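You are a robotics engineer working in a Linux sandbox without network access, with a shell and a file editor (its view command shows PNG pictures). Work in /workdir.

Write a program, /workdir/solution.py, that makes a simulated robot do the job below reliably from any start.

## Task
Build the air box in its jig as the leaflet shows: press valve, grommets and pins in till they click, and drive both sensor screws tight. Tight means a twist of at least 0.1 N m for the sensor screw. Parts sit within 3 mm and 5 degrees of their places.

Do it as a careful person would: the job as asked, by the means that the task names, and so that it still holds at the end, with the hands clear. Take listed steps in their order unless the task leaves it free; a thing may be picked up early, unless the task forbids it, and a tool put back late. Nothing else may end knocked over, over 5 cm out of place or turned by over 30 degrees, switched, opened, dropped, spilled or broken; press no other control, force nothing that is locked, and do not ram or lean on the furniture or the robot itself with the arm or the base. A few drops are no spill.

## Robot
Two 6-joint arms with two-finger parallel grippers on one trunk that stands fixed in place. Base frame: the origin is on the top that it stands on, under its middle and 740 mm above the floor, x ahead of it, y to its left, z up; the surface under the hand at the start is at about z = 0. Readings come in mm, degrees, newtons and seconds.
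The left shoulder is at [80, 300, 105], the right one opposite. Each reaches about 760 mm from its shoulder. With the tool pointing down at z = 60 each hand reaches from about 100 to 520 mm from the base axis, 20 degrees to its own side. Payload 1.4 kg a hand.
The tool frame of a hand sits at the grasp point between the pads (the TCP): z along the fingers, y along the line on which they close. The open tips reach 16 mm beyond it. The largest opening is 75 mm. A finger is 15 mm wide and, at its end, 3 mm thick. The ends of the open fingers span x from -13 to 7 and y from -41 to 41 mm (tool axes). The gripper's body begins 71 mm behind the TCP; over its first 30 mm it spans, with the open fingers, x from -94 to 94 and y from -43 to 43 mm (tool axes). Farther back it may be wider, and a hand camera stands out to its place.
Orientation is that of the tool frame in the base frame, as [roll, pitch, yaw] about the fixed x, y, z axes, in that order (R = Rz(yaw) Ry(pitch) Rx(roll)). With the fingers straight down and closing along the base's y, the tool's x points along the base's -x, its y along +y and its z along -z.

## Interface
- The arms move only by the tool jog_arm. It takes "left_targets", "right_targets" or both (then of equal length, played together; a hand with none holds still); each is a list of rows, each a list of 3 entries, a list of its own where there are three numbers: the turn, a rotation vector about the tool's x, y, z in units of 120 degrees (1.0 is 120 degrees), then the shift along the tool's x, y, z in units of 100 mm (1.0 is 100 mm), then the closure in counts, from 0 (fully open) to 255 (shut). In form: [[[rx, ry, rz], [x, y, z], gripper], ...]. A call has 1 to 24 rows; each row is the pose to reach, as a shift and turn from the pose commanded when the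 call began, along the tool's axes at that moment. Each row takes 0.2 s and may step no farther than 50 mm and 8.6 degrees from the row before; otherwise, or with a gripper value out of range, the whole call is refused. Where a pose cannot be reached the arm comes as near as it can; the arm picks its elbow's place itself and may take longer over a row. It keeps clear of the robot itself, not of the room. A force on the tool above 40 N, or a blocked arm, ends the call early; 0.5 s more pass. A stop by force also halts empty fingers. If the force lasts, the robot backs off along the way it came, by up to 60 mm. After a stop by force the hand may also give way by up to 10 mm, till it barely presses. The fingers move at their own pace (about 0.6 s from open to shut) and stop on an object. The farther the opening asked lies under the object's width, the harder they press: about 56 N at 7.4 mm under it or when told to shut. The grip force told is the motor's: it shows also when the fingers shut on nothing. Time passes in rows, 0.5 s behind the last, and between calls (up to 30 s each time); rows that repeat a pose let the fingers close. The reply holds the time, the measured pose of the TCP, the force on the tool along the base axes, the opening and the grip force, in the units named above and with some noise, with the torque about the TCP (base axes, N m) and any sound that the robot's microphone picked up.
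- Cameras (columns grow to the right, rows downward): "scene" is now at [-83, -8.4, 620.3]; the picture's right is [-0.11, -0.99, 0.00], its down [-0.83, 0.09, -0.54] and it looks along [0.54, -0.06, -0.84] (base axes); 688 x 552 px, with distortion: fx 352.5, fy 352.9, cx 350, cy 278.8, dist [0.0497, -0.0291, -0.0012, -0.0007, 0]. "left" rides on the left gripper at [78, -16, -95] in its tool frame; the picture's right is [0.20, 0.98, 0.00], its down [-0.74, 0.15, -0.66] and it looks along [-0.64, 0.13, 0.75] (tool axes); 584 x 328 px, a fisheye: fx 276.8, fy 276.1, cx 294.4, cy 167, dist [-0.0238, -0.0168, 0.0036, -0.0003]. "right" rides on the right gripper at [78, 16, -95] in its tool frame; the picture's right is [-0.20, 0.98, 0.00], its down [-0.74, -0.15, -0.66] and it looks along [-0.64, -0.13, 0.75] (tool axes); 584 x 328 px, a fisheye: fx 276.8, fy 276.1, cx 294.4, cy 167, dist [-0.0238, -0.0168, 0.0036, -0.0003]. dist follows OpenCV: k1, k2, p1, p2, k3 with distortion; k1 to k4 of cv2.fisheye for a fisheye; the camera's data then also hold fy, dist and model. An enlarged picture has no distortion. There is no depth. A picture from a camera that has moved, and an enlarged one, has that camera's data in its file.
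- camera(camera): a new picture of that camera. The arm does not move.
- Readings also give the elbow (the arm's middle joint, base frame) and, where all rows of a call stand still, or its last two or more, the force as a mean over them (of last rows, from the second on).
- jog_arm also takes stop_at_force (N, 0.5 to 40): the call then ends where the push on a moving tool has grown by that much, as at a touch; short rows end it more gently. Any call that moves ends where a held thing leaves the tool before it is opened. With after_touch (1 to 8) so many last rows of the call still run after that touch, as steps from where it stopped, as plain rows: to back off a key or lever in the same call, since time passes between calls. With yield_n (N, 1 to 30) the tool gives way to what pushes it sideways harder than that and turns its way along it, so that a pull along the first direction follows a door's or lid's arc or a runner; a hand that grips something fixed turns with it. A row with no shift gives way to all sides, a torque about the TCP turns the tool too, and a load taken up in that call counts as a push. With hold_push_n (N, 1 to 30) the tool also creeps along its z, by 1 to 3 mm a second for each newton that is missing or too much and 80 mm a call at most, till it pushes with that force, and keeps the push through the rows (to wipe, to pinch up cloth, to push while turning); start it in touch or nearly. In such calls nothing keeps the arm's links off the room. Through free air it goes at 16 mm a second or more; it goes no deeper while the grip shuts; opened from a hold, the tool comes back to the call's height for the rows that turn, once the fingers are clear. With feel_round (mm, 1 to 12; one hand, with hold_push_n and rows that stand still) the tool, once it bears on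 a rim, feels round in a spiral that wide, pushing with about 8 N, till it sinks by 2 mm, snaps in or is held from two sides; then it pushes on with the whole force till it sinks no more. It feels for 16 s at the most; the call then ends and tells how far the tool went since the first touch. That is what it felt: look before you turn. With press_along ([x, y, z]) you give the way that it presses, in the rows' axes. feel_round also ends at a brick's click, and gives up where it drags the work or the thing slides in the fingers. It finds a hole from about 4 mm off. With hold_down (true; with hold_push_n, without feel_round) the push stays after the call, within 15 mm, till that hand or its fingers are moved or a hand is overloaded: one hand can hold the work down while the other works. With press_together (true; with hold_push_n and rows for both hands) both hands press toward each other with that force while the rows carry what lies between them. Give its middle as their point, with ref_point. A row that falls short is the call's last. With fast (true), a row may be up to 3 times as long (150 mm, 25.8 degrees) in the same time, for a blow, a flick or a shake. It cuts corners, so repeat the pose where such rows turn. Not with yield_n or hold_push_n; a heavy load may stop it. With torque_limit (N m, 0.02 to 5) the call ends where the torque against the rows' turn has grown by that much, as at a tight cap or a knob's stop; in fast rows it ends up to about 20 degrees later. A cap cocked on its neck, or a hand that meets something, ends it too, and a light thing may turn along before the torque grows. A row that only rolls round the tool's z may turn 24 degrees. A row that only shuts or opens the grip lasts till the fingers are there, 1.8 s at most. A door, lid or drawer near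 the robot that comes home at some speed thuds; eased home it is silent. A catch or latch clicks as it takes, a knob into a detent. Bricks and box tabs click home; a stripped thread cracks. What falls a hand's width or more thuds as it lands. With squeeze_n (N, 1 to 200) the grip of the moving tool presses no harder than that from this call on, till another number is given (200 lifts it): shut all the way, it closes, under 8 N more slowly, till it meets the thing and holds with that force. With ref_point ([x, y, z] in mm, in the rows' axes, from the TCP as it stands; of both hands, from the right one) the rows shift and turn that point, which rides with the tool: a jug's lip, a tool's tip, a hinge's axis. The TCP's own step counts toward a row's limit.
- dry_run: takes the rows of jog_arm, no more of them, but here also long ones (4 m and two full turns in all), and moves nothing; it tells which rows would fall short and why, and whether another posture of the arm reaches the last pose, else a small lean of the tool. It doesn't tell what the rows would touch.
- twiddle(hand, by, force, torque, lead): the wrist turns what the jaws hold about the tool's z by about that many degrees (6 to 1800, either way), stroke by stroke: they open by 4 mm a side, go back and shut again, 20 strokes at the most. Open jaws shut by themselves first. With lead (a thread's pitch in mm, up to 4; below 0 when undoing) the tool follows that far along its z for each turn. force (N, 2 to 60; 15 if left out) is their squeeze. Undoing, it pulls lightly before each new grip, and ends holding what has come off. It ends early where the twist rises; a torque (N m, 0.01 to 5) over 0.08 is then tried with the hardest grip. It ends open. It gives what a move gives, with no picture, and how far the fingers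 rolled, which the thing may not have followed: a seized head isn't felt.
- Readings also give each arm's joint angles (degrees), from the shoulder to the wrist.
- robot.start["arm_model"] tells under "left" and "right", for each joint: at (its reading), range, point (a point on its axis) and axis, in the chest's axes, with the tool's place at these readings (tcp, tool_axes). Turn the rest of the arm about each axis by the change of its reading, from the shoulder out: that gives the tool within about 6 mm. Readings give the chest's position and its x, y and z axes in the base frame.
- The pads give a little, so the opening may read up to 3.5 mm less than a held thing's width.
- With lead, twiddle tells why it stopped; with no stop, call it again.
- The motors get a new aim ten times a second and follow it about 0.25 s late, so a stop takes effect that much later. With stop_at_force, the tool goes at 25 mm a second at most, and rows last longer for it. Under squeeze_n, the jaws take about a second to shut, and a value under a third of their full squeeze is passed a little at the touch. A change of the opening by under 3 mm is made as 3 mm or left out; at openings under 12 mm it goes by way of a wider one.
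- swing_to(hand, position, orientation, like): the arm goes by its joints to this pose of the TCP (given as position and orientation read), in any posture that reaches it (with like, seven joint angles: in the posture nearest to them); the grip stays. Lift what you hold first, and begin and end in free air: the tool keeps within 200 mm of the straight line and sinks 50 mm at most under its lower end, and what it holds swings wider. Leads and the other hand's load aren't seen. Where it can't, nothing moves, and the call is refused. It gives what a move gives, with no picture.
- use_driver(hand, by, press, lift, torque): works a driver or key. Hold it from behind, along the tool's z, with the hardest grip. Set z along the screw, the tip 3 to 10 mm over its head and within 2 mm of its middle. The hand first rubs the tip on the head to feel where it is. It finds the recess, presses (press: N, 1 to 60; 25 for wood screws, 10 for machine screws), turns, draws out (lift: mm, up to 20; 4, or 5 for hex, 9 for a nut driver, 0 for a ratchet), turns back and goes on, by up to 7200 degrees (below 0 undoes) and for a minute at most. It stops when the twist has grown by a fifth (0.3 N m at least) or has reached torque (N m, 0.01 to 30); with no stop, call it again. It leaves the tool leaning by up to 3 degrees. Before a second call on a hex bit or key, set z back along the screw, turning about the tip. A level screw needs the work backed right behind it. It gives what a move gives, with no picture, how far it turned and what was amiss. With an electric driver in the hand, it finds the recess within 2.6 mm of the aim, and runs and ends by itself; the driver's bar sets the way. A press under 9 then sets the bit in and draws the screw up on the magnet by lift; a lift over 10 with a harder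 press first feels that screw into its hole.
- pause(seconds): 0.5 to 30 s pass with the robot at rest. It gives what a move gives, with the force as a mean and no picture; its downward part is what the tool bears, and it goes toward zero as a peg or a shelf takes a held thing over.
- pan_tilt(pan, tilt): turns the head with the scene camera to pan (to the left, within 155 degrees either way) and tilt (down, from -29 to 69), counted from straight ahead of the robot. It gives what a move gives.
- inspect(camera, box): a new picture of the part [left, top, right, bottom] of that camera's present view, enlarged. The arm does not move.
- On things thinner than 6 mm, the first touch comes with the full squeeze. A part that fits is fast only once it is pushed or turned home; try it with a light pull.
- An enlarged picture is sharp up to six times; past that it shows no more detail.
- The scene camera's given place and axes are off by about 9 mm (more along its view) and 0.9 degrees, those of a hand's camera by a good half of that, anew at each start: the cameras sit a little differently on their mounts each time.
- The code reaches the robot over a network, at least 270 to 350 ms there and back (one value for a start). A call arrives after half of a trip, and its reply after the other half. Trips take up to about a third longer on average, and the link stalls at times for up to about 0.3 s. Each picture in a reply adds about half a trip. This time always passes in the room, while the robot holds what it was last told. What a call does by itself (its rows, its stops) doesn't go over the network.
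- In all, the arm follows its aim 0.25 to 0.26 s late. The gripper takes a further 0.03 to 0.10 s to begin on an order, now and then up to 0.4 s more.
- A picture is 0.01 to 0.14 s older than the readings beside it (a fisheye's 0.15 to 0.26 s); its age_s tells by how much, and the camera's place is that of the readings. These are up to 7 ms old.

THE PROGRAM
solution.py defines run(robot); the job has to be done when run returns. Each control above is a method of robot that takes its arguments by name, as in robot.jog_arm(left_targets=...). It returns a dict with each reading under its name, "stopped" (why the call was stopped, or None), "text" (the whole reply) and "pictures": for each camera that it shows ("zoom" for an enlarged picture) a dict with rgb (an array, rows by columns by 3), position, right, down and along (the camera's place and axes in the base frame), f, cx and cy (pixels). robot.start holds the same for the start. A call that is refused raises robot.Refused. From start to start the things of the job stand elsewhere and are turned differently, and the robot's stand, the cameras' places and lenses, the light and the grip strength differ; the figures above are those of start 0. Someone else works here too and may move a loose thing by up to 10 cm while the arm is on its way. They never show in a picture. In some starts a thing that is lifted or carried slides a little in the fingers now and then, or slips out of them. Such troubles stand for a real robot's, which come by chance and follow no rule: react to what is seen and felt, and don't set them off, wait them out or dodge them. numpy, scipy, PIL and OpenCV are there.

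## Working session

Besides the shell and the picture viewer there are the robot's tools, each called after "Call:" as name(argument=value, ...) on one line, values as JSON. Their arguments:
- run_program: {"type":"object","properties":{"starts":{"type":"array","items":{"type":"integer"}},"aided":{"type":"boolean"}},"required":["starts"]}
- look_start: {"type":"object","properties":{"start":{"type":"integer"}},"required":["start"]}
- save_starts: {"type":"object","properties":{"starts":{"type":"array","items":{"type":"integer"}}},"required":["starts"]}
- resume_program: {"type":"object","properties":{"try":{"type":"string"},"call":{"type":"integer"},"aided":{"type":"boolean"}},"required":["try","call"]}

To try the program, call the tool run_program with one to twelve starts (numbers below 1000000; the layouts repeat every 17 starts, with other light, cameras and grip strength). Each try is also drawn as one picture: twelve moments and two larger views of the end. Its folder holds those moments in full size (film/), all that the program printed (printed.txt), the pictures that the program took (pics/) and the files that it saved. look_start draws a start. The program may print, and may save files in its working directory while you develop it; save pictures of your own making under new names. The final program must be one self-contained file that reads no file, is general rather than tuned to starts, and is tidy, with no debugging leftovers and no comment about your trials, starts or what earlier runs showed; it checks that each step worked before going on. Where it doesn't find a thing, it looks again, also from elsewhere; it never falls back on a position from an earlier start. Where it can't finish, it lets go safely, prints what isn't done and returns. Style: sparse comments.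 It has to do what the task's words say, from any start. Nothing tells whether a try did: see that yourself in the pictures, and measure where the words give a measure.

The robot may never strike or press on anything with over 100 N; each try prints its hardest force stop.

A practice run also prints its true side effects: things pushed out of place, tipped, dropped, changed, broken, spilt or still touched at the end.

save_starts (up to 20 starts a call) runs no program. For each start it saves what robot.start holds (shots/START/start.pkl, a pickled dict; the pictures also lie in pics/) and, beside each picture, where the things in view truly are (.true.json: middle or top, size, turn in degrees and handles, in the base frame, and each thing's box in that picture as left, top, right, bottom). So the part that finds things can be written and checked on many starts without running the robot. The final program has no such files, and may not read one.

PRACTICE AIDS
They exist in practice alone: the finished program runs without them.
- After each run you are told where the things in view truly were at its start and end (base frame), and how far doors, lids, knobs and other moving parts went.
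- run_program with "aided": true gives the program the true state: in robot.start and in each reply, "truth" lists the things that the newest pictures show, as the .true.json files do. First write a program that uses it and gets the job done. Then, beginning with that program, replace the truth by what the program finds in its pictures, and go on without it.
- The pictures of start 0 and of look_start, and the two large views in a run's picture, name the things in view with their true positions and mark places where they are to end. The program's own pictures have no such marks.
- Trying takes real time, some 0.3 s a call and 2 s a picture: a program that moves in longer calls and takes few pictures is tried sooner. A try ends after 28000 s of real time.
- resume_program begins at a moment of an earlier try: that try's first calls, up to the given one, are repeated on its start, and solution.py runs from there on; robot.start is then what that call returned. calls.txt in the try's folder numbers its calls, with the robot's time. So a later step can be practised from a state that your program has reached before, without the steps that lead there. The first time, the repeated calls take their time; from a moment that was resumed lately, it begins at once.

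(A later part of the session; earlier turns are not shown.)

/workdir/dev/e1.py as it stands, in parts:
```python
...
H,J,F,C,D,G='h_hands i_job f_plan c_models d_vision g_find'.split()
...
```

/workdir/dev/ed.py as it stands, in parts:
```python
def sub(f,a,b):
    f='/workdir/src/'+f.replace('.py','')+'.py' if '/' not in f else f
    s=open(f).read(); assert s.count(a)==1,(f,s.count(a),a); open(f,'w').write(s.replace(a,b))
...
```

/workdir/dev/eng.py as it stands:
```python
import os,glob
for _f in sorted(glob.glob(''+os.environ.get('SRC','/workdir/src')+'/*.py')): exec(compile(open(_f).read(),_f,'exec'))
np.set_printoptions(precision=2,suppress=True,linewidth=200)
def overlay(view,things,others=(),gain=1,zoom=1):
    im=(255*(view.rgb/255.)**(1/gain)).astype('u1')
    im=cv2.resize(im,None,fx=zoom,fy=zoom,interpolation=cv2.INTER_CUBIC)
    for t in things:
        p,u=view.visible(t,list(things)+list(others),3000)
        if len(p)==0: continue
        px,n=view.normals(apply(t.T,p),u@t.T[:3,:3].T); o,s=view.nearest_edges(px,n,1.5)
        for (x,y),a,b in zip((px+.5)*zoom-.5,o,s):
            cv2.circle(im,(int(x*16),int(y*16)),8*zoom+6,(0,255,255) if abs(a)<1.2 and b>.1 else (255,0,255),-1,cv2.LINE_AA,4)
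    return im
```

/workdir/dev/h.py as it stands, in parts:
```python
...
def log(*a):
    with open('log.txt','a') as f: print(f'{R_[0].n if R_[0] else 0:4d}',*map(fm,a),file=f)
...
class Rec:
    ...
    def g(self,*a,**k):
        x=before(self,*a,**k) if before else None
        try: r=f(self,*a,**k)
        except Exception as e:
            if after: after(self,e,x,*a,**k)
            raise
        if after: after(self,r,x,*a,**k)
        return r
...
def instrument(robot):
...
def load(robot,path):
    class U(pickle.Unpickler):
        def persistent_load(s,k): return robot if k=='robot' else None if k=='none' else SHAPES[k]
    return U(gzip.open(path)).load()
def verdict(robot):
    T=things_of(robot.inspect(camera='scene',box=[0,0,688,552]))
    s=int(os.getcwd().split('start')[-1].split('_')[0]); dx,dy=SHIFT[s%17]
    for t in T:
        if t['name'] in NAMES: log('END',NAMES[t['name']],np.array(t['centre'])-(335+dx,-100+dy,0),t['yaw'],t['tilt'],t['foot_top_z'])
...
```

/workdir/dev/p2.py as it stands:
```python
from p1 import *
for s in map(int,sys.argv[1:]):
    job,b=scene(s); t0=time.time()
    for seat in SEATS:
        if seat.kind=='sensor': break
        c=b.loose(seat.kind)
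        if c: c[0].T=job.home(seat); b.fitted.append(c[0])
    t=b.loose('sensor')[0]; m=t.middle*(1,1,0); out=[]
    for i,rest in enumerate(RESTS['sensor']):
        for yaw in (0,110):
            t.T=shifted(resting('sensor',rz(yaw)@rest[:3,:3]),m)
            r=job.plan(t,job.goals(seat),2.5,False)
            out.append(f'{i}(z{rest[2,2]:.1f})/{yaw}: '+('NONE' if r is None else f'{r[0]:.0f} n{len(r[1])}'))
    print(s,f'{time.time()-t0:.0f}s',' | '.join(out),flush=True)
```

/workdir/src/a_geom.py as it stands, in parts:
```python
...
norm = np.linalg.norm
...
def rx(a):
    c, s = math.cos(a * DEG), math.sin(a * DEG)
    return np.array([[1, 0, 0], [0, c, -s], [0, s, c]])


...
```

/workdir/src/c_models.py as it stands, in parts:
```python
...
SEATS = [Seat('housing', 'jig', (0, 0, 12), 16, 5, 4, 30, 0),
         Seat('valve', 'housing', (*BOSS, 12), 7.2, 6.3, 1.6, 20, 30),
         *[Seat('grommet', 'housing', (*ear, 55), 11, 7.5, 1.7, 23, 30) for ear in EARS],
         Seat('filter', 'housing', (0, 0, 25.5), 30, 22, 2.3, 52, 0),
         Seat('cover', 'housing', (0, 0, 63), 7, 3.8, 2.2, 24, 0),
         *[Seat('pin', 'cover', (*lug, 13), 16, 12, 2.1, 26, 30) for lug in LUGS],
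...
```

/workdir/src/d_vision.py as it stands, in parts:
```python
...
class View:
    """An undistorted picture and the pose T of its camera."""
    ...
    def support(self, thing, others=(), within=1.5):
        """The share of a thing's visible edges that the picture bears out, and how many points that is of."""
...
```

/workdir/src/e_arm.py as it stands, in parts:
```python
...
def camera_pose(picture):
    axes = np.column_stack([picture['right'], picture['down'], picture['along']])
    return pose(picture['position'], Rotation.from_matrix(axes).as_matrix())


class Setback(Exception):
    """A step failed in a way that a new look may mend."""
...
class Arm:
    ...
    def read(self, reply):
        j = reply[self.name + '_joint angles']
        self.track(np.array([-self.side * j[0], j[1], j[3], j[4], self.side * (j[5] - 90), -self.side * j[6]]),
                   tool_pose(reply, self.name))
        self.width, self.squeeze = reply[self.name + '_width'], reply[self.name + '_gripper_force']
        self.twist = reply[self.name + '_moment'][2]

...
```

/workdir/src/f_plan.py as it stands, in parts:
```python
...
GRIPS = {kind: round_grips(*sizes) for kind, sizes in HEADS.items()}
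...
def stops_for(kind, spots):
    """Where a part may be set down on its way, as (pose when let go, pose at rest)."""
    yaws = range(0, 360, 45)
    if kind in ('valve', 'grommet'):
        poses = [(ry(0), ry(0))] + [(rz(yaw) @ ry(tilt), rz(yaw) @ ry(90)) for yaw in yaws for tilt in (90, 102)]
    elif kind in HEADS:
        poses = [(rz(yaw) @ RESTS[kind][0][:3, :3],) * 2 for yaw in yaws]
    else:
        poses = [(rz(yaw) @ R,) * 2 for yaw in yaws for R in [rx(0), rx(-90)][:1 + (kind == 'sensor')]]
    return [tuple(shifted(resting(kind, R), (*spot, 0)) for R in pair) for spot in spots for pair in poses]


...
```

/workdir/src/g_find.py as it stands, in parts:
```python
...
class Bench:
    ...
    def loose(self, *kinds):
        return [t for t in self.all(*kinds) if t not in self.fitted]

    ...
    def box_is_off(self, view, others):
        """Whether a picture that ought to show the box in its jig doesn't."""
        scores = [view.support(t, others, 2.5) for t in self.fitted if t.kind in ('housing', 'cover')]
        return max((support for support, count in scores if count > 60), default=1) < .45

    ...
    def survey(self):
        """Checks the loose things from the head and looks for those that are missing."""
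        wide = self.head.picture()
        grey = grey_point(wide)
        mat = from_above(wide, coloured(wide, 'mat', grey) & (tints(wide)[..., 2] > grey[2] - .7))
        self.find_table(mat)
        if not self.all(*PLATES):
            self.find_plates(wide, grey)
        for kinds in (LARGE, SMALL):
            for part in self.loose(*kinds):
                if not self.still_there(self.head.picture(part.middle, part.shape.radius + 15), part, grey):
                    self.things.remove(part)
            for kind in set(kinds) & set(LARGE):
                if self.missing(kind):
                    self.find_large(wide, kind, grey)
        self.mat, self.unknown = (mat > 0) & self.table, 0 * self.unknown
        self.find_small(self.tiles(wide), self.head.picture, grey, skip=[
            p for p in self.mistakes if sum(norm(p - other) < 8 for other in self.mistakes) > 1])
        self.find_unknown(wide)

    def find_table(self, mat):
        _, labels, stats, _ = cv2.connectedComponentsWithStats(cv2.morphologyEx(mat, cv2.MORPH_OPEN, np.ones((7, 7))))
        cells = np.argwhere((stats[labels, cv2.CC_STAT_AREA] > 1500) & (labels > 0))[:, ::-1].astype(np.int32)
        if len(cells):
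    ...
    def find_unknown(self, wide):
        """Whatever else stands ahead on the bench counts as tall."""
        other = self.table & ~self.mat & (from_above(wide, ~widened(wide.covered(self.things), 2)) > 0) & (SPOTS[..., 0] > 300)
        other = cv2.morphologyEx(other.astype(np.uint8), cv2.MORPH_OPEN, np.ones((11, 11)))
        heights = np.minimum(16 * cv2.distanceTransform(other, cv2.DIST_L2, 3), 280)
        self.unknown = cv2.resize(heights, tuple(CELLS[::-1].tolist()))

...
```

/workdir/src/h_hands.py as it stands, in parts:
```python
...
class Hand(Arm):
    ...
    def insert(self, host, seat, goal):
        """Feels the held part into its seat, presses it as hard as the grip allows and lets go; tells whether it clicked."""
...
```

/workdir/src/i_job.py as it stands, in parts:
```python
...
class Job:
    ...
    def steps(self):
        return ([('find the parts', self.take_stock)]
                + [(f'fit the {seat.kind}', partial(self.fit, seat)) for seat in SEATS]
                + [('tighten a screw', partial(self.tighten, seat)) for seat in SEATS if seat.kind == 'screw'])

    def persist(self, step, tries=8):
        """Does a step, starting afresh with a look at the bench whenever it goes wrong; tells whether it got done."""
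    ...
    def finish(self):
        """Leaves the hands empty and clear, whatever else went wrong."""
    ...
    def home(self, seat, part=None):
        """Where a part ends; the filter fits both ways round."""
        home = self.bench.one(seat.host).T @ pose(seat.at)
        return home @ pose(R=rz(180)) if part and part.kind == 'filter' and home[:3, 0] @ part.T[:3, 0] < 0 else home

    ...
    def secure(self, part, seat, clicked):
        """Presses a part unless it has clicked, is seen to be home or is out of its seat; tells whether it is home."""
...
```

```bash
cd /workdir/dev && cat > _e.py <<'E'
from ed import *
sub('f_plan',"for R in [rx(0), rx(-90)][:1 + (kind == 'sensor')]]","for R in map(rx, (0, -90, 180) if kind == 'sensor' else [0])]")
E
cat ed.py; python3 _e.py; sed -i 's/for i,rest in enumerate(RESTS\[.sensor.\]):/for i,rest in [(i,RESTS["sensor"][i]) for i in (0,1,8,10,11,13,14)]:/' p2.py; export OPENBLAS_NUM_THREADS=1; (timeout 500 python3 p2.py 12 7 > /tmp/a.txt 2>&1 &  timeout 500 python3 p2.py 3 0 > /tmp/b.txt 2>&1; wait); cat /tmp/a.txt /tmp/b.txt
```

```text
def sub(f,a,b):
    f='/workdir/src/'+f.replace('.py','')+'.py' if '/' not in f else f
    s=open(f).read(); assert s.count(a)==1,(f,s.count(a),a); open(f,'w').write(s.replace(a,b))
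def cut(f,a,b,new):
    """replace from a up to (not including) b"""
    f='/workdir/src/'+f.replace('.py','')+'.py' if '/' not in f else f
    s=open(f).read(); i=s.index(a); j=s.index(b,i+1) if b else len(s); open(f,'w').write(s[:i]+new+s[j:])
12 40s 0(z0.7)/0: 6 n1 | 0(z0.7)/110: 8 n1 | 1(z-0.7)/0: 39 n3 | 1(z-0.7)/110: 47 n3 | 8(z0.5)/0: 18 n2 | 8(z0.5)/110: 14 n2 | 10(z-1.0)/0: 38 n3 | 10(z-1.0)/110: 28 n2 | 11(z0.0)/0: 24 n2 | 11(z0.0)/110: 6 n1 | 13(z-0.8)/0: 39 n3 | 13(z-0.8)/110: 41 n3 | 14(z0.8)/0: 14 n2 | 14(z0.8)/110: 21 n2
7 41s 0(z0.7)/0: 24 n2 | 0(z0.7)/110: 8 n1 | 1(z-0.7)/0: 43 n3 | 1(z-0.7)/110: 42 n3 | 8(z0.5)/0: 15 n2 | 8(z0.5)/110: 22 n2 | 10(z-1.0)/0: 24 n2 | 10(z-1.0)/110: 40 n3 | 11(z0.0)/0: 10 n1 | 11(z0.0)/110: 22 n2 | 13(z-0.8)/0: 47 n3 | 13(z-0.8)/110: 38 n3 | 14(z0.8)/0: 13 n1 | 14(z0.8)/110: 18 n2
3 48s 0(z0.7)/0: NONE | 0(z0.7)/110: 16 n2 | 1(z-0.7)/0: NONE | 1(z-0.7)/110: NONE | 8(z0.5)/0: 15 n2 | 8(z0.5)/110: NONE | 10(z-1.0)/0: 32 n2 | 10(z-1.0)/110: 41 n3 | 11(z0.0)/0: 13 n1 | 11(z0.0)/110: 11 n1 | 13(z-0.8)/0: NONE | 13(z-0.8)/110: 40 n3 | 14(z0.8)/0: NONE | 14(z0.8)/110: 26 n2
0 41s 0(z0.7)/0: 12 n1 | 0(z0.7)/110: 6 n1 | 1(z-0.7)/0: NONE | 1(z-0.7)/110: 39 n3 | 8(z0.5)/0: 18 n2 | 8(z0.5)/110: NONE | 10(z-1.0)/0: 28 n2 | 10(z-1.0)/110: 38 n3 | 11(z0.0)/0: 8 n1 | 11(z0.0)/110: NONE | 13(z-0.8)/0: 43 n3 | 13(z-0.8)/110: 40 n3 | 14(z0.8)/0: 17 n1 | 14(z0.8)/110: 14 n2
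```

```bash
cd /workdir && grep -n "STEP 8\|STEP 9" runs/041_start214/log.txt; awk '$1>=425 && $1<=470' runs/041_start214/log.txt | grep -v "locate\|settle" | cut -c1-190; sed -n '450,460p' runs/041_start214/calls.txt | cut -c1-100
```

```text
311: 413 STEP 8 fit the pin robot 884s real 1161s cpu 130s mem 328
 428     shut 14.50
 431     grip [0.7 -0.2 0.7 0.1 1.7 -0.1] sup 0.94 w 14.50 TRUE-est [-0.1 -0.1 -0.5] tilt 90/92
 431   insert pin tilt 0
 436     grip [-0.0 0.1 0.1 -0.1 0.7 -0.0] sup 0.96 w 14.50 TRUE-est [-0.2 0.4 -0.1] tilt 1/2
 439     grip [-0.0 0.0 0.1 -0.0 -0.1 -0.0] sup 0.97 w 14.50 TRUE-est [-1.2 0.7 -0.1] tilt 3/1
 439   feel_way 1 ray [0.9 -0.4 -0.0] lean 52
 442     tap [-0.2 0.3 9.5] [1.0 0.3 -0.4]  TRUE-est [-0.8 0.2 0.2] tilt 2/1
 443     stir [2.7 -1.2 4.2] [-0.2 -1.0 0.7]  TRUE-est [-2.4 0.4 1.5] tilt 8/1
 444     stir [4.5 -3.0 2.3] [-0.1 -0.7 -0.2]  TRUE-est [-3.3 1.3 2.4] tilt 18/1
 444    felt [4.8 -3.1 2.9] P 0.92 err [-2.8 1.5 0.5]
 449     press 30 False [-6.7 -2.4 -12.0] [1.0 2.7 -2.0]  TRUE-est [7.1 0.9 15.7] tilt 18/3
 449   feel_way -> True False
 455     gauge pin True [2.3 -1.4 4.0 8.3 14.9 -0.1] sup 0.96 TRUE-est [-0.9 -0.2 0.6] tilt 18/17
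 459     gauge pin True [2.8 -1.8 3.5 8.3 14.6 -0.1] sup 0.88 TRUE-est [-1.4 0.1 1.0] tilt 18/17
 459       plan pin [259.4 -42.1 90.0] 1.6s 2.97 l55
 459   pick left pin k 24 at [259.4 -42.1 90.0] tilt 17
 462     see pin  [-0.0 0.2 0.2 0.1 0.1 -0.2] sup 0.87 TRUE-est [-1.4 -0.1 0.8] tilt 18/17
 462     way_in lean 38 aside 0.00 spare 12.00
 468     shut 14.50
450 973.3 s jog_arm
451 975.6 s jog_arm
452 976.1 s dry_run
453 980.3 s jog_arm
454 980.6 s inspect
455 981.6 s inspect
456 983.7 s dry_run
457 987.2 s jog_arm
458 987.5 s inspect
459 988.5 s inspect
460 992.0 s dry_run
```

```bash
cd /workdir && cat src/e_arm.py
```

```text
# ---------------------------------------------------------------- the arms

LOW, HIGH = np.array([-148, -88, 2, -88, -88, -118.]), np.array([148, 118, 175, 88, 88, 118.])
FOREARM, TOOL = np.array([-60, 0, 245.]), np.array([44, 0, 166.3])
STIFFNESS = np.array([80, 80, 80, 10, 10, 10.])
FRICTION = np.array([.4, 1, .8, .7, .55, .5])
PLAY = np.array([.14, .05, .02, .05, .05, .05])
OPEN = 75.
SUBSETS = [used for n in range(1, 7) for used in itertools.combinations(range(6), n)]


def hinge(axis, angles, offset):
    """Poses that are shifted by offset and then turned about one of their axes."""
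    T = np.zeros(np.shape(angles) + (4, 4))
    i, j = (axis + 1) % 3, (axis + 2) % 3
    T[..., axis, axis] = T[..., 3, 3] = 1
    T[..., i, i] = T[..., j, j] = np.cos(angles * DEG)
    T[..., j, i] = np.sin(angles * DEG)
    T[..., i, j] = -T[..., j, i]
    T[..., :3, 3] = offset
    return T


def links(side, q):
    """The frames at the six joints and at the tool, for any number of joint vectors."""
    a, b, c, d, e, f = np.moveaxis(np.asarray(q, float), -1, 0)
    steps = [hinge(2, a, (60, 300 * side, 105.1)), hinge(1, b, (20, 0, 0)), hinge(1, c, (0, 0, 264)),
             hinge(1, d, FOREARM), hinge(0, -e, (0, 0, 74)), hinge(2, f, (0, 0, 0)), pose(TOOL)]
    return list(itertools.accumulate(steps, np.matmul))


def solve(side, T):
    """Joint angles for any number of tool poses; nan where out of reach."""
    R = T[..., :3, :3]
    wrist = T[..., :3, 3] - R @ TOOL - (60, 300 * side, 105.1)
    a = np.arctan2(wrist[..., 1], wrist[..., 0])
    cos, sin = np.cos(a)[..., None], np.sin(a)[..., None]
    ahead, across = cos * R[..., 0, :] + sin * R[..., 1, :], cos * R[..., 1, :] - sin * R[..., 0, :]
    e = np.arcsin(np.clip(across[..., 2], -1, 1))
    f = np.arctan2(across[..., 0], across[..., 1])
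    pitch = np.arctan2(ahead[..., 2], R[..., 2, 2])
    r = np.hypot(wrist[..., 0], wrist[..., 1]) - 20 - 74 * np.sin(pitch)
    z = wrist[..., 2] - 74 * np.cos(pitch)
    length = norm(FOREARM)
    k = (r * r + z * z - 264 ** 2 - length ** 2) / (2 * 264 * length)
    bend = np.arccos(np.where(np.abs(k) < 1, k, np.nan))
    b = np.arctan2(r, z) - np.arctan2(length * np.sin(bend), 264 + length * k)
    c = bend - math.atan2(FOREARM[0], FOREARM[2])
    return wrap(np.stack([a, b, c, pitch - b - c, e, f], -1) / DEG)


def leeway(q):
    """How far the joints are from their stops and the elbow from being straight."""
    room = np.minimum(np.minimum(q - LOW, HIGH - q).min(-1), np.minimum(q[..., 2] - 26, 82 - np.abs(q[..., 4])))
    return np.nan_to_num(room, nan=-99.)


def jacobian(frames, point):
    """The nudge of a point on the tool for a degree at each joint."""
    axes = np.stack([sign * F[..., :3, k] for F, k, sign in zip(frames, (2, 1, 1, 1, 0, 2), (1, 1, 1, 1, -1, 1))], -2)
    arms = np.stack([point - F[..., :3, 3] for F in frames[:6]], -2)
    return np.swapaxes(np.concatenate([np.cross(axes, arms) * DEG, axes], -1), -1, -2)


def wind_up(frames, force, point):
    """How much farther the joints must be sent for a point of the tool to push with this force."""
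    return force @ jacobian(frames, point)[..., :3, :] / (1000 * DEG * DEG * STIFFNESS)


def carried(lever):
    """Turns a nudge about one point into the same nudge about a point this far off."""
    M = np.eye(6)
    M[:3, 3:] = np.cross(np.eye(3), lever).T * DEG
    return M


def holding_torques(frames):
    masses = [(1.5, 2, (0, 0, 0)), (1., 2, FOREARM / 2), (.45, 3, (0, 0, 10)), (.4, 5, (0, 0, 35)), (.9, 6, (-25, 0, -95))]
    torques = np.zeros(6)
    for k, (mass, link, point) in enumerate(masses):
        point = (frames[1][:3, 3] + frames[2][:3, 3]) / 2 if k == 0 else apply(frames[link], point)
        torques[:k + 2] -= (9.81e-3 * mass / DEG * jacobian(frames, point)[2])[:k + 2]
    return torques


def ways_along(path):
    """The way in which each joint goes, or is next to go, at each step of a path."""
    ways, way = [], np.zeros(6)
    for step in np.diff(path, axis=0)[::-1]:
        way = np.where(np.abs(step) > .03, np.sign(step), way)
        ways.insert(0, way)
    for k in range(1, len(ways)):
        ways[k] = np.where(ways[k] == 0, ways[k - 1], ways[k])
    return ways


def tool_pose(reply, name):
    return pose(reply[name + '_position'], Rotation.from_euler('xyz', reply[name + '_orientation'], degrees=True).as_matrix())


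def rows_for(moves, openings):
    """Rows for the robot, with turns that go on past half a turn without a jump."""
    rows, turn = [], np.zeros(3)
    for move, opening in zip(moves, openings):
        v = rotvec(move)
        turn = min(v, v - 360 * unit(v), key=lambda x: norm(x - turn))
        rows.append([(turn / 120).tolist(), (move[:3, 3] / 100).tolist(), round(255 * (1 - np.clip(opening / OPEN, 0, 1)))])
    return rows


def camera_pose(picture):
    axes = np.column_stack([picture['right'], picture['down'], picture['along']])
    return pose(picture['position'], Rotation.from_matrix(axes).as_matrix())


class Setback(Exception):
    """A step failed in a way that a new look may mend."""


class Stopped(Setback):
    """A move ended early."""


class Arm:
    """One arm: its readings, a filter for where it truly is, and moves that allow for its soft joints.

    The filter holds joint offsets, give under the arm's weight, a nudge of the base, a nudge of the tool
    in its own axes, and what is left over near the present posture.
    """
    OFFSETS, GIVE, BASE, MOUNT, LOCAL = slice(0, 6), slice(6, 10), slice(10, 16), slice(16, 22), slice(22, 28)
    LEFT_OVER = np.array([.7, .7, .7, .15, .15, .15])

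    def __init__(self, robot, name):
        self.robot, self.name, self.side = robot, name, 1 if name == 'left' else -1
        self.x = np.zeros(28)
        self.x[self.GIVE] = .06, .03, .22, .3
        self.P = np.diag(np.square(np.r_[.7, .5, .5, 2, 2.5, 2.5, .06, .06, .15, .2, 7, 7, 2, .4, .6, .7,
                                         1.2, .6, 1.2, .5, .5, .5, self.LEFT_OVER]))
        self.lens = robot.start['pictures'][name]
        self.eye = self.given_eye = inv(tool_pose(robot.start, name)) @ camera_pose(self.lens)
        self.q, self.way = None, np.zeros(6)
        self.drag, self.drag_cov = np.c_[np.zeros(6), FRICTION], np.array([np.diag([.25, .2]) ** 2] * 6)
        self.held, self.calibrated, self.in_step = None, False, False
        self.opening, self.sounds, self.refused = OPEN, '', []
        self.read(robot.start)
        self.aim = self.q.copy()

    def read(self, reply):
        j = reply[self.name + '_joint angles']
        self.track(np.array([-self.side * j[0], j[1], j[3], j[4], self.side * (j[5] - 90), -self.side * j[6]]),
                   tool_pose(reply, self.name))
        self.width, self.squeeze = reply[self.name + '_width'], reply[self.name + '_gripper_force']
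        self.twist = reply[self.name + '_moment'][2]

    def track(self, q, T):
        """Takes the joint readings q, made finer by the tool's pose as read."""
        frames = links(self.side, q)
        J = jacobian(frames, T[:3, 3]) / np.array([[.1]] * 3 + [[.05]] * 3)
        q = q + np.linalg.solve(J.T @ J + 400 * np.eye(6), J.T @ (between(frames[-1], T) / ([.1] * 3 + [.05] * 3)))
        if self.q is not None:
            self.way = np.clip(self.way + (q - self.q) / .15, -1, 1)
            keep = np.ones(28)
            keep[self.LOCAL] = math.exp(-norm((q - self.q) * [2, 2, 2, 1, 1, .5]) / 120)
            self.x *= keep
            self.P *= np.outer(keep, keep)
            self.P[self.LOCAL, self.LOCAL] += np.diag(self.LEFT_OVER ** 2 * (1 - keep[-1] ** 2))
        self.q = q

    def model(self, q, way=0.):
        """The true tool pose at these readings, and how it changes with the filter's state."""
        torques = holding_torques(links(self.side, q))[1:5]
        frames = links(self.side, q + self.x[self.OFFSETS] + np.r_[0, self.x[self.GIVE] * torques, 0] - PLAY * way)
        foot = pose(frames[0][:3, 3])
        T = nudged(foot, self.x[self.BASE]) @ inv(foot) @ frames[-1] @ nudged(np.eye(4), self.x[self.MOUNT])
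        J = jacobian(frames, frames[-1][:3, 3])
        return nudged(T, self.x[self.LOCAL]), np.hstack(
            [J, J[:, 1:5] * torques, carried(T[:3, 3] - foot[:3, 3]), np.kron(np.eye(2), T[:3, :3]), np.eye(6)])

    @property
    def T(self):
        return self.model(self.q, self.way)[0]

    @property
    def offsets(self):
        """About what must be added to the readings to give the joints' true angles."""
        return self.x[self.OFFSETS] + np.r_[0, self.x[self.GIVE] * (5, 4, .3, 0), 0]

    @property
    def ends(self):
        """What must go before and after a pose of the nominal arm to give the true one."""
        foot = pose((60, 300 * self.side, 105))
        return nudged(foot, self.x[self.BASE]) @ inv(foot), nudged(np.eye(4), self.x[self.MOUNT])

    def frames(self, q):
        """Nearly the true frames of the joints and the tool, for any number of readings."""
        base, mount = self.ends
        *frames, tool = links(self.side, q + self.offsets)
        return [base @ frame for frame in frames] + [base @ tool @ mount]

    def reach(self, T):
        """Nearly the readings for any number of true tool poses."""
        base, mount = self.ends
        return solve(self.side, inv(base) @ T @ inv(mount)) - self.offsets

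    def joints(self, T, way=0.):
        """The readings at which the tool is truly at T."""
        q = rough = self.reach(T)
        for _ in range(3):
            if not np.isnan(q).any():
                q = q + rough - self.reach(self.model(q, way)[0])
        return q

    def camera(self):
        """The camera's pose, its covariance, and how it changes with the filter's state."""
        T, J = self.model(self.q, self.way)
        J = carried(T[:3, :3] @ self.eye[:3, 3]) @ J
        return T @ self.eye, J @ self.P @ J.T, J

    def picture(self, centre, radius=math.inf):
        """A view from the hand's camera that takes in a ball, or as much round its middle as there is."""
        p, size = apply(inv(self.camera()[0]), centre), np.array(self.lens['rgb'].shape[1::-1])
        half = np.clip(self.lens['f'] * radius / norm(p), size[0] / 12, size[1] / 2)
        middle = (self.lens['cx'], self.lens['cy']) + self.lens['f'] * angle(p, UP) * DEG * unit(p[:2])
        middle = np.clip(middle, half + (50, 0), size - half - (50, 0))
        zoom = self.robot.inspect(camera=self.name, box=np.r_[middle - half, middle + half].tolist())['pictures']['zoom']
        T = camera_pose(zoom) @ inv(self.given_eye)
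        if norm(between(links(self.side, self.q)[-1], T)) > .4:
            self.track(solve(self.side, T), T)
        T, cov, _ = self.camera()
        view = View(zoom, T)
        view.cov = cov
        return view

    def learn(self, seen, cov):
        """Takes in a camera pose that was fitted with camera() as its prior."""
        T, prior, J = self.camera()
        gain = self.P @ J.T @ np.linalg.inv(prior)
        self.x += gain @ between(T, seen)
        self.P += gain @ (cov - prior) @ gain.T

    def call(self, control, **arguments):
        try:
            reply = getattr(self.robot, control)(**arguments)
        except self.robot.Refused as refusal:
            self.aim, self.in_step = self.q.copy(), False
            raise Stopped(str(refusal)) from None
        self.read(reply)
        self.sounds += ''.join(line for line in reply['text'].splitlines() if line.startswith('heard'))
        if reply['stopped'] or 'out of reach' in reply['text']:
            self.aim, self.in_step = self.q.copy(), False
            self.drag_cov[:, 0, 0] += 1
            raise Stopped(reply['stopped'] or 'out of reach')

    def play(self, aims, openings=None):
        """Sends the joints through these aims, one for each row, with more rows where a step is too long."""
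        self.fall_in()
        rows, last = [], self.aim
        for aim, opening in zip(aims, openings or [self.opening] * len(aims)):
            aim = np.clip(aim, LOW + .3, HIGH - .3)
            for n in itertools.count(1):
                path = np.linspace(last, aim, n + 1)
                poses = links(self.side, path)[-1]
                if all(norm(d[:3]) < 46 and norm(d[3:]) < 8.3 for d in map(between, poses, poses[1:])):
                    break
            rows += [(q, T, opening) for q, T in zip(path[1:], poses[1:])]
            last = aim
        for first in range(0, len(rows), 24):
            path, poses, widths = zip(*rows[first:first + 24])
            targets = rows_for(inv(links(self.side, self.aim)[-1]) @ np.array(poses), widths)
            self.aim, self.opening = path[-1], widths[-1]
            self.call('jog_arm', **{self.name + '_targets': targets})

    def check(self, path, opening):
        """Asks whether the robot's own guard lets these postures pass, and remembers the first that it doesn't."""
        self.fall_in()
        rows = rows_for(inv(links(self.side, self.aim)[-1]) @ links(self.side, path)[-1], [opening] * len(path))
        short = re.search(r'row (\d+): the arm would meet', self.robot.dry_run(**{self.name + '_targets': rows})['text'])
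        if short:
            self.refused.append(path[int(short[1]) - 1])
            raise Setback('the arm would meet the robot')

    def fall_in(self):
        """After a stop the motors' aim is not known; a move to a pose given outright sets it again."""
        if not self.in_step:
            T = links(self.side, self.q)[-1]
            self.aim, self.in_step, self.drag[:, 0] = self.q.copy(), True, 0
            with suppress(Stopped):
                self.call('swing_to', hand=self.name, position=T[:3, 3].tolist(),
                          orientation=Rotation.from_matrix(T[:3, :3]).as_euler('xyz', degrees=True).tolist())

    def fingers(self, opening):
        self.play([self.aim], [opening])

    def open_up(self, opening):
        """Eases the joints and opens the fingers, even if a force stops the first calls."""
        for _ in range(5):
            with suppress(Stopped):
                return self.play([self.q + self.lag(0)] * 3, [self.opening] * 2 + [opening])
        raise Setback('the fingers do not open')

    def lag(self, way):
        """How far the aim must lead each joint for it to move this way."""
        return self.drag[:, 0] + way * self.drag[:, 1]

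    def steer(self, path, rest=2, free=True, push=0., opening=None):
        """Follows joint readings, a row for each, then rests. Without a push, it ends with the joints at ease."""
        path = np.array([self.q, *path])
        if np.isnan(path).any():
            raise Stopped('out of reach')
        ways = ways_along(path)
        aims = list(path[1:] + [self.lag(way) for way in ways] + push)
        last = aims[-1]
        aims += [last] * rest + ([] if np.any(push) else [path[-1] + self.lag(0)])
        self.play(aims, None if opening is None else [opening] * len(aims))
        travel = np.abs(np.diff(path, axis=0)).sum(0)
        self.drag_cov += np.minimum(travel.max() / 25, 1) * np.diag([.2, .06]) ** 2 + np.diag([.04, .02]) ** 2
        for j in np.nonzero(ways[-1] * free)[0]:
            h = np.array([1, ways[-1][j]])
            gain = self.drag_cov[j] @ h / (h @ self.drag_cov[j] @ h + (.08 + .01 * min(travel.max(), 15)) ** 2)
            self.drag[j] += gain * np.clip(last[j] - self.q[j] - h @ self.drag[j], -1, 1)
            self.drag_cov[j] -= np.outer(gain, h @ self.drag_cov[j])
            self.way[j] = ways[-1][j]

    def line(self, T, step=12., **options):
        """A straight move of the tool, from where it is."""
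        start, d = self.T, between(self.T, T)
        n = math.ceil(max(norm(d[:3]) / step, norm(d[3:]) / 6, 1))
        way = np.clip((self.joints(T) - self.q) / .15 + self.way, -1, 1)
        path = np.array([self.joints(nudged(start, d * k / n), way) for k in range(1, n + 1)])
        self.steer(np.where(np.abs(path - self.q).max(0) < .12, self.q, path), **options)

    def settle(self, T, point=(1, 0, 12), weights=None, within=.5, tries=5):
        """Brings a point of the tool to its place at T with as few joints as will do; gives what it is still off by.

        A joint cannot slide by less than a few tenths of a degree, so it backs off and comes again.
        """
        weights = np.diag([1, 1, 1, .25, .25, .25]) if weights is None else weights
        for attempt in range(tries + 1):
            here = self.T @ pose(point)
            d = weights @ between(here, T @ pose(point))
            if attempt == tries or norm(d) < within:
                return norm(d)
            J = weights @ jacobian(self.frames(self.q), here[:3, 3])
            options = []
            for used in map(list, SUBSETS):
                step = np.zeros(6)
                step[used] = np.linalg.solve(J[:, used].T @ J[:, used] + .01 * np.eye(len(used)), J[:, used].T @ d)
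                options.append((norm(np.r_[J @ step - d, .13 * J[:, used].ravel()]) + .02 * len(used), step, used))
            _, step, used = min(options, key=lambda o: o[0])
            way = np.zeros(6)
            way[used] = np.where(np.abs(step) > .45, np.sign(step), np.where(self.way < 0, -1, 1))[used]
            goal = self.q + step + PLAY * (way - self.way) * np.abs(way)
            back = np.where((goal - self.q) * way > .45, self.q, goal - .55 * way)
            self.steer([back] * 2 * bool(np.any(back != self.q)) + [goal])
```

```bash
cd /workdir && cat > dev/x1.py <<'E'
from h import *
import h as H
def go(robot,run,step,n):
    robot=Rec(robot); job,_=load(robot,f'/workdir/runs/{run}/cp/{step}.pkl'); robot.n=n
    d=pickle.load(open(f'/workdir/runs/{run}/st/{n:04d}.pkl','rb'))
    hand=job.hands[d['arm']['name']=='right']; other=job.hands[d['arm']['name']!='right']
    hand.__dict__.update(d['arm']); hand.in_step=False; hand.is_parked=False; hand.held=None; hand.opening=30; hand.aim=hand.q.copy()
    other.is_parked=True; job.hand=hand
    for x in job.hands: x.handicap={k:np.zeros(len(g.poses)) for k,g in GRIPS.items()}
    B=job.bench; assert [t.kind for t in B.things]==[t[0] for t in d['things']]
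    for t,(k,T,c,f) in zip(B.things,d['things']): t.T,t.cov=T,c
    seat=SEATS[step-1]; job.tried.add(seat)
    part=min(B.loose(seat.kind),key=lambda t:norm(t.middle-job.home(seat)[:3,3]))
    instrument(robot)
    try:
        log('STEP',step,'secure',part.middle)
        log('RESULT',job.secure(part,seat,False))
    except BaseException: log('CRASH',traceback.format_exc()[-1500:])
    job.finish(); verdict(robot)
E
cat > solution.py <<'E'
import os, sys
os.environ['OPENBLAS_NUM_THREADS'] = os.environ['OMP_NUM_THREADS'] = '1'
sys.path.insert(0, '/workdir/dev')
import x1
def run(robot):
    x1.go(robot, '041_start214', 8, 455)
E
cd dev && python3 -c "
import x1,pickle
from h import *
class R:
    start={}; Refused=Exception
r=Rec(R); job,_=load(r,'/workdir/runs/041_start214/cp/8.pkl')
d=pickle.load(open('/workdir/runs/041_start214/st/0455.pkl','rb'))
print([t.kind for t in job.bench.things]==[t[0] for t in d['things']], [h.is_parked for h in job.hands], d['arm']['name'])
"
```

```text
True [True, False] left
```

```bash
cd /workdir && sed -i 's/    other.is_parked=True; job.hand=hand/    other.is_parked=True; job.hand=hand; other.q=np.array([145*other.side,25,60,85,0,0.]); other.aim=other.q.copy(); other.in_step=False/' dev/x1.py
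```

```text
(no output)
```

Call:
resume_program(try="041_start214", call=455, aided=true)

```text
start 214: the program ran to its end; ended at 1039 s after 30 calls; force stops 0; side effects: none; picture: runs/042_start214/film.png
truly, at the start (base frame, mm): compact housing middle [464.0, 220.0, 35.0], turned -92.0 degrees; panel filter middle [527.0, -58.0, 29.0], turned -180.0 degrees; compact cover middle [506.0, -460.0, 39.0], turned -165.0 degrees; plug-in sensor middle [299.0, -159.0, 36.0], turned 6.0 degrees; drain valve middle [288.0, -91.0, 21.0], turned 94.0 degrees; mount grommet middle [321.0, 409.0, 11.0], turned 59.0 degrees; mount grommet middle [379.0, -2.0, 23.0], turned -74.0 degrees; mount grommet middle [226.0, 58.0, 11.0], turned 172.0 degrees; locking pin middle [223.0, 344.0, 8.0], turned -147.0 degrees; locking pin middle [222.0, 220.0, 8.0], turned -18.0 degrees; locking pin middle [200.0, 257.0, 8.0], turned 96.0 degrees; locking pin middle [274.0, 334.0, 8.0], turned -16.0 degrees; sensor screw middle [111.0, -7.0, 4.0], turned 100.0 degrees; sensor screw middle [431.0, -288.0, 4.0], turned 133.0 degrees; stubby screwdriver middle [296.0, -455.0, 66.0], turned -87.0 degrees; notebook middle [700.0, 400.0, 7.0], turned -81.0 degrees
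truly, at the end (base frame, mm): compact housing middle [336.0, -99.0, 47.0], turned -90.0 degrees; panel filter middle [334.0, -100.0, 66.0], turned -90.0 degrees; compact cover middle [335.0, -100.0, 115.0], turned -90.0 degrees; plug-in sensor middle [189.0, -13.0, 24.0], turned 0.0 degrees; mount grommet middle [296.0, -223.0, 67.0], turned -91.0 degrees; mount grommet middle [334.0, 25.0, 67.0], turned -91.0 degrees; mount grommet middle [372.0, -223.0, 67.0], turned 126.0 degrees; locking pin middle [254.0, -39.0, 87.0], turned 148.0 degrees; locking pin middle [222.0, 220.0, 8.0], turned -18.0 degrees; locking pin middle [200.0, 257.0, 8.0], turned 96.0 degrees; locking pin middle [274.0, 334.0, 8.0], turned -16.0 degrees; sensor screw middle [111.0, -7.0, 4.0], turned 100.0 degrees; sensor screw middle [431.0, -288.0, 4.0], turned 133.0 degrees
```

```bash
cd /workdir && grep -v "locate\|settle" runs/042_start214/log.txt | cut -c1-200
```

```text
 455 STEP 8 secure [250.9 -42.9 74.3]
 460     gauge pin True [2.3 -1.3 4.1 8.3 15.1 -0.1] sup 0.95 TRUE-est [-0.8 -0.2 0.5] tilt 18/17
 464     gauge pin True [2.7 -1.8 4.0 3.2 9.0 -0.2] sup 0.82 TRUE-est [-1.4 0.3 0.5] tilt 18/10
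 464   gauged pin [2.3 -1.5 3.9 8.1 15.2 -0.1] TRUE-est [-0.9 -0.1 0.5] tilt 18/17
 464       plan pin [258.9 -41.9 90.5] 0.2s 1.52 l25
 464   pick left pin k 30 at [258.9 -41.9 90.5] tilt 17
 467     see pin  [-0.0 0.0 0.1 0.1 -0.1 -0.9] sup 0.87 TRUE-est [-0.8 -0.2 0.4] tilt 18/17
 467     way_in lean 8 aside 0.00 spare 12.00
 474     shut 14.50
 474   set_right pin [2.2 -1.6 4.1 15.6 9.2 57.6]
 478     TEXT ['heard: snap'] 
 478     press 21 True [-4.6 1.8 -2.3] [-0.0 0.4 -0.1]  snap TRUE-est [1.7 -0.3 2.8] tilt 1/0
 480   set_right -> True
 480 RESULT True
 485 END housing [1.0 1.0 47.0] -90.00 0 [12.0, 82.0]
 485 END filter [-1.0 0.0 66.0] -90.00 0 [37.0, 95.0]
 485 END cover [0.0 0.0 115.0] -90.00 0 [75.0, 154.0]
 485 END sensor [-146.0 87.0 24.0] 0.00 0 [0.0, 48.0]
 485 END valve [-16.0 41.0 26.0] 93.00 0 [17.0, 35.0]
 485 END grommet [-39.0 -123.0 67.0] -91.00 0 [56.0, 79.0]
 485 END grommet [-1.0 125.0 67.0] -91.00 0 [56.0, 79.0]
 485 END grommet [37.0 -123.0 67.0] 126.00 0 [56.0, 79.0]
 485 END pin [-81.0 61.0 87.0] 148.00 1 [72.0, 101.0]
 485 END pin [-113.0 320.0 8.0] -18.00 90 [0.0, 16.0]
 485 END pin [-135.0 357.0 8.0] 96.00 90 [0.0, 16.0]
 485 END pin [-61.0 434.0 8.0] -16.00 90 [0.0, 16.0]
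 485 END screw [-224.0 93.0 4.0] 100.00 78 [-5.0, 14.0]
 485 END screw [96.0 -188.0 4.0] 133.00 78 [-4.0, 13.0]
```

```bash
cd /workdir/dev && ls ../runs/041_start206/pics | head -5 && cat ../runs/041_start206/pics/$(ls ../runs/041_start206/pics | grep json | sed -n 5p) | head -c 600; cat > _t.py <<'E'
from h import *
import json,re
class R:
    start={}; Refused=Exception
for run in sorted(G.glob('/workdir/runs/041_*')):
    steps=[(int(l.split()[0]),int(l.split()[2])) for l in open(run+'/log.txt') if ' STEP ' in l]
    calls=[int(l.split()[0]) for l in open(run+'/calls.txt') if 'inspect' in l]
    files=sorted(G.glob(run+'/pics/*_zoom.png'),key=lambda f:int(os.path.basename(f).split('_')[0]))
    out=[]
    for n,f in zip(calls[::-1],files[::-1]):
        p=json.load(open(f[:-4]+'.json'))
        if p['position'][2]<560 or abs(p['position'][1])>40 or p['f']>450: continue
        step=max([s for c,s in steps if c<n],default=0)
        if step<2 or not os.path.exists(f'{run}/cp/{step}.pkl'): continue
        job,_=load(Rec(R),f'{run}/cp/{step}.pkl'); B=job.bench
        p['rgb']=cv2.imread(f)[...,::-1].copy()
        v=View(p,camera_pose(p)@B.head.mount)
        out.append(f"{n}/s{step}:"+'/'.join(f'{v.support(t,B.things,2.5)[0]:.2f}' for t in B.fitted if t.kind in('housing','cover')))
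    print(run[-3:],*out[::-1],flush=True)
E
echo; OPENBLAS_NUM_THREADS=1 timeout 300 python3 _t.py
```

```text
000_left.json
000_left.png
000_right.json
000_right.png
000_scene.json
{"position": [-82.7, -18.4, 624.1], "right": [-0.2309, -0.973, 0.0], "down": [-0.797, 0.1891, -0.5736], "along": [0.5581, -0.1324, -0.8191], "f": 1068.9, "cx": 229.2, "cy": 309.7, "age_s": 0.09}
204 339/s6:0.90 1076/s17:0.76/0.87
205 635/s13:0.76/0.91 1081/s17:0.82/0.87
206 282/s5:0.87 1197/s17:0.76/0.88
207
208 405/s7:0.88 598/s10:0.68/0.84 1113/s17:0.79/0.87
211 434/s9:0.79/0.87 1096/s17:0.82/0.89
213 1057/s17:0.79/0.89
214 544/s8:0.31/0.14 604/s8:0.32/0.15 658/s8:0.32/0.15 721/s8:0.32/0.15 766/s8:0.31/0.15 820/s8:0.32/0.15
216 348/s7:0.89 660/s12:0.78/0.92 673/s12:0.79/0.92 725/s12:0.78/0.92 743/s12:0.77/0.92 747/s12:0.78/0.92 751/s12:0.79/0.92 755/s12:0.79/0.92
217 1175/s17:0.73/0.88
218 326/s5:0.91 1212/s17:0.76/0.89
220 1098/s17:0.79/0.93
```

```bash
cd /workdir/dev && cat > _e.py <<'E'
from ed import *
sub('g_find',"""        self.find_unknown(wide)

""","""        self.find_unknown(wide)
        if self.box_is_off(wide, self.things):
            raise Setback('the box has left its jig')

""")
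sub('i_job',"""for seat in SEATS if seat.kind == 'screw'])
""","""for seat in SEATS if seat.kind == 'screw']
                + [('see that the box stands in its jig', self.take_stock)])
""")
E
python3 _e.py; cd ..; ./build.sh; head -32 solution.py; python3 -m pyflakes solution.py 2>&1 | head; python3 - <<'E'
import ast,re,collections
s=open('/workdir/solution.py').read(); t=ast.parse(s)
names=collections.Counter(re.findall(r'[A-Za-z_]\w*',s))
defs=[n.name for n in ast.walk(t) if isinstance(n,(ast.FunctionDef,ast.ClassDef))]
defs+=[x.id for n in ast.walk(t) if isinstance(n,ast.Assign) for g in n.targets for x in ast.walk(g) if isinstance(x,ast.Name)]
defs+=[x.attr for n in ast.walk(t) if isinstance(n,ast.Assign) for g in n.targets for x in ast.walk(g) if isinstance(x,ast.Attribute)]
defs+=[a.asname or a.name for n in ast.walk(t) if isinstance(n,(ast.Import,ast.ImportFrom)) for a in n.names]
print('unused',sorted({d for d in defs if names[d]==1}))
print('longest',max(map(len,s.splitlines())),'lines',len(s.splitlines()))
E
python3 -c "import threadpoolctl; print('tpc')"; env | grep -i "thread"
```

```text
"""Builds the compact air box in its jig with two arms. Lengths are in mm, angles in degrees."""
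import itertools
import math
import re
from collections import namedtuple
from contextlib import suppress
from functools import partial

import cv2
import numpy as np
from scipy.spatial import ConvexHull, distance
from scipy.spatial.transform import Rotation
from scipy.special import expit

# ---------------------------------------------------------------- geometry

DEG = math.pi / 180
UP = np.array([0., 0., 1.])
norm = np.linalg.norm


def rot(vector):
    return cv2.Rodrigues(np.asarray(vector, float) * DEG)[0]


def rotvec(R):
    return Rotation.from_matrix(R[:3, :3]).as_rotvec() / DEG


def rx(a):
    c, s = math.cos(a * DEG), math.sin(a * DEG)
    return np.array([[1, 0, 0], [0, c, -s], [0, s, c]])
python3.13: No module named pyflakes
unused ['run']
longest 136 lines 2723Traceback (most recent call last):
  File "<string>", line 1, in <module>
    import threadpoolctl; print('tpc')
    ^^^^^^^^^^^^^^^^^^^^
ModuleNotFoundError: No module named 'threadpoolctl'
```

```bash
cd /workdir/dev && cat > _e.py <<'E'
from ed import *
sub('a_geom',"import math\nimport re\n","import math\nimport os\nimport re\n")
sub('a_geom',"from functools import partial\n\n","from functools import partial\n\nos.environ.setdefault('OPENBLAS_NUM_THREADS', '1')  # the matrices are small\n\n")
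E
python3 _e.py; cd ..; ./build.sh; python3 -c "
import runpy,pickle
m=runpy.run_path('solution.py')
class R: start=pickle.load(open('shots/0/start.pkl','rb'))
print([n for n,_ in m['Job'](R).steps()])"; cp -r src src_bak14; cp solution.py sol_v14.py
grep -n "open(\|truth\|pickle" solution.py
```

```text
['find the parts', 'fit the housing', 'fit the valve', 'fit the grommet', 'fit the grommet', 'fit the grommet', 'fit the filter', 'fit the cover', 'fit the pin', 'fit the pin', 'fit the pin', 'fit the pin', 'fit the sensor', 'fit the screw', 'fit the screw', 'tighten a screw', 'tighten a screw', 'see that the box stands in its jig']
```

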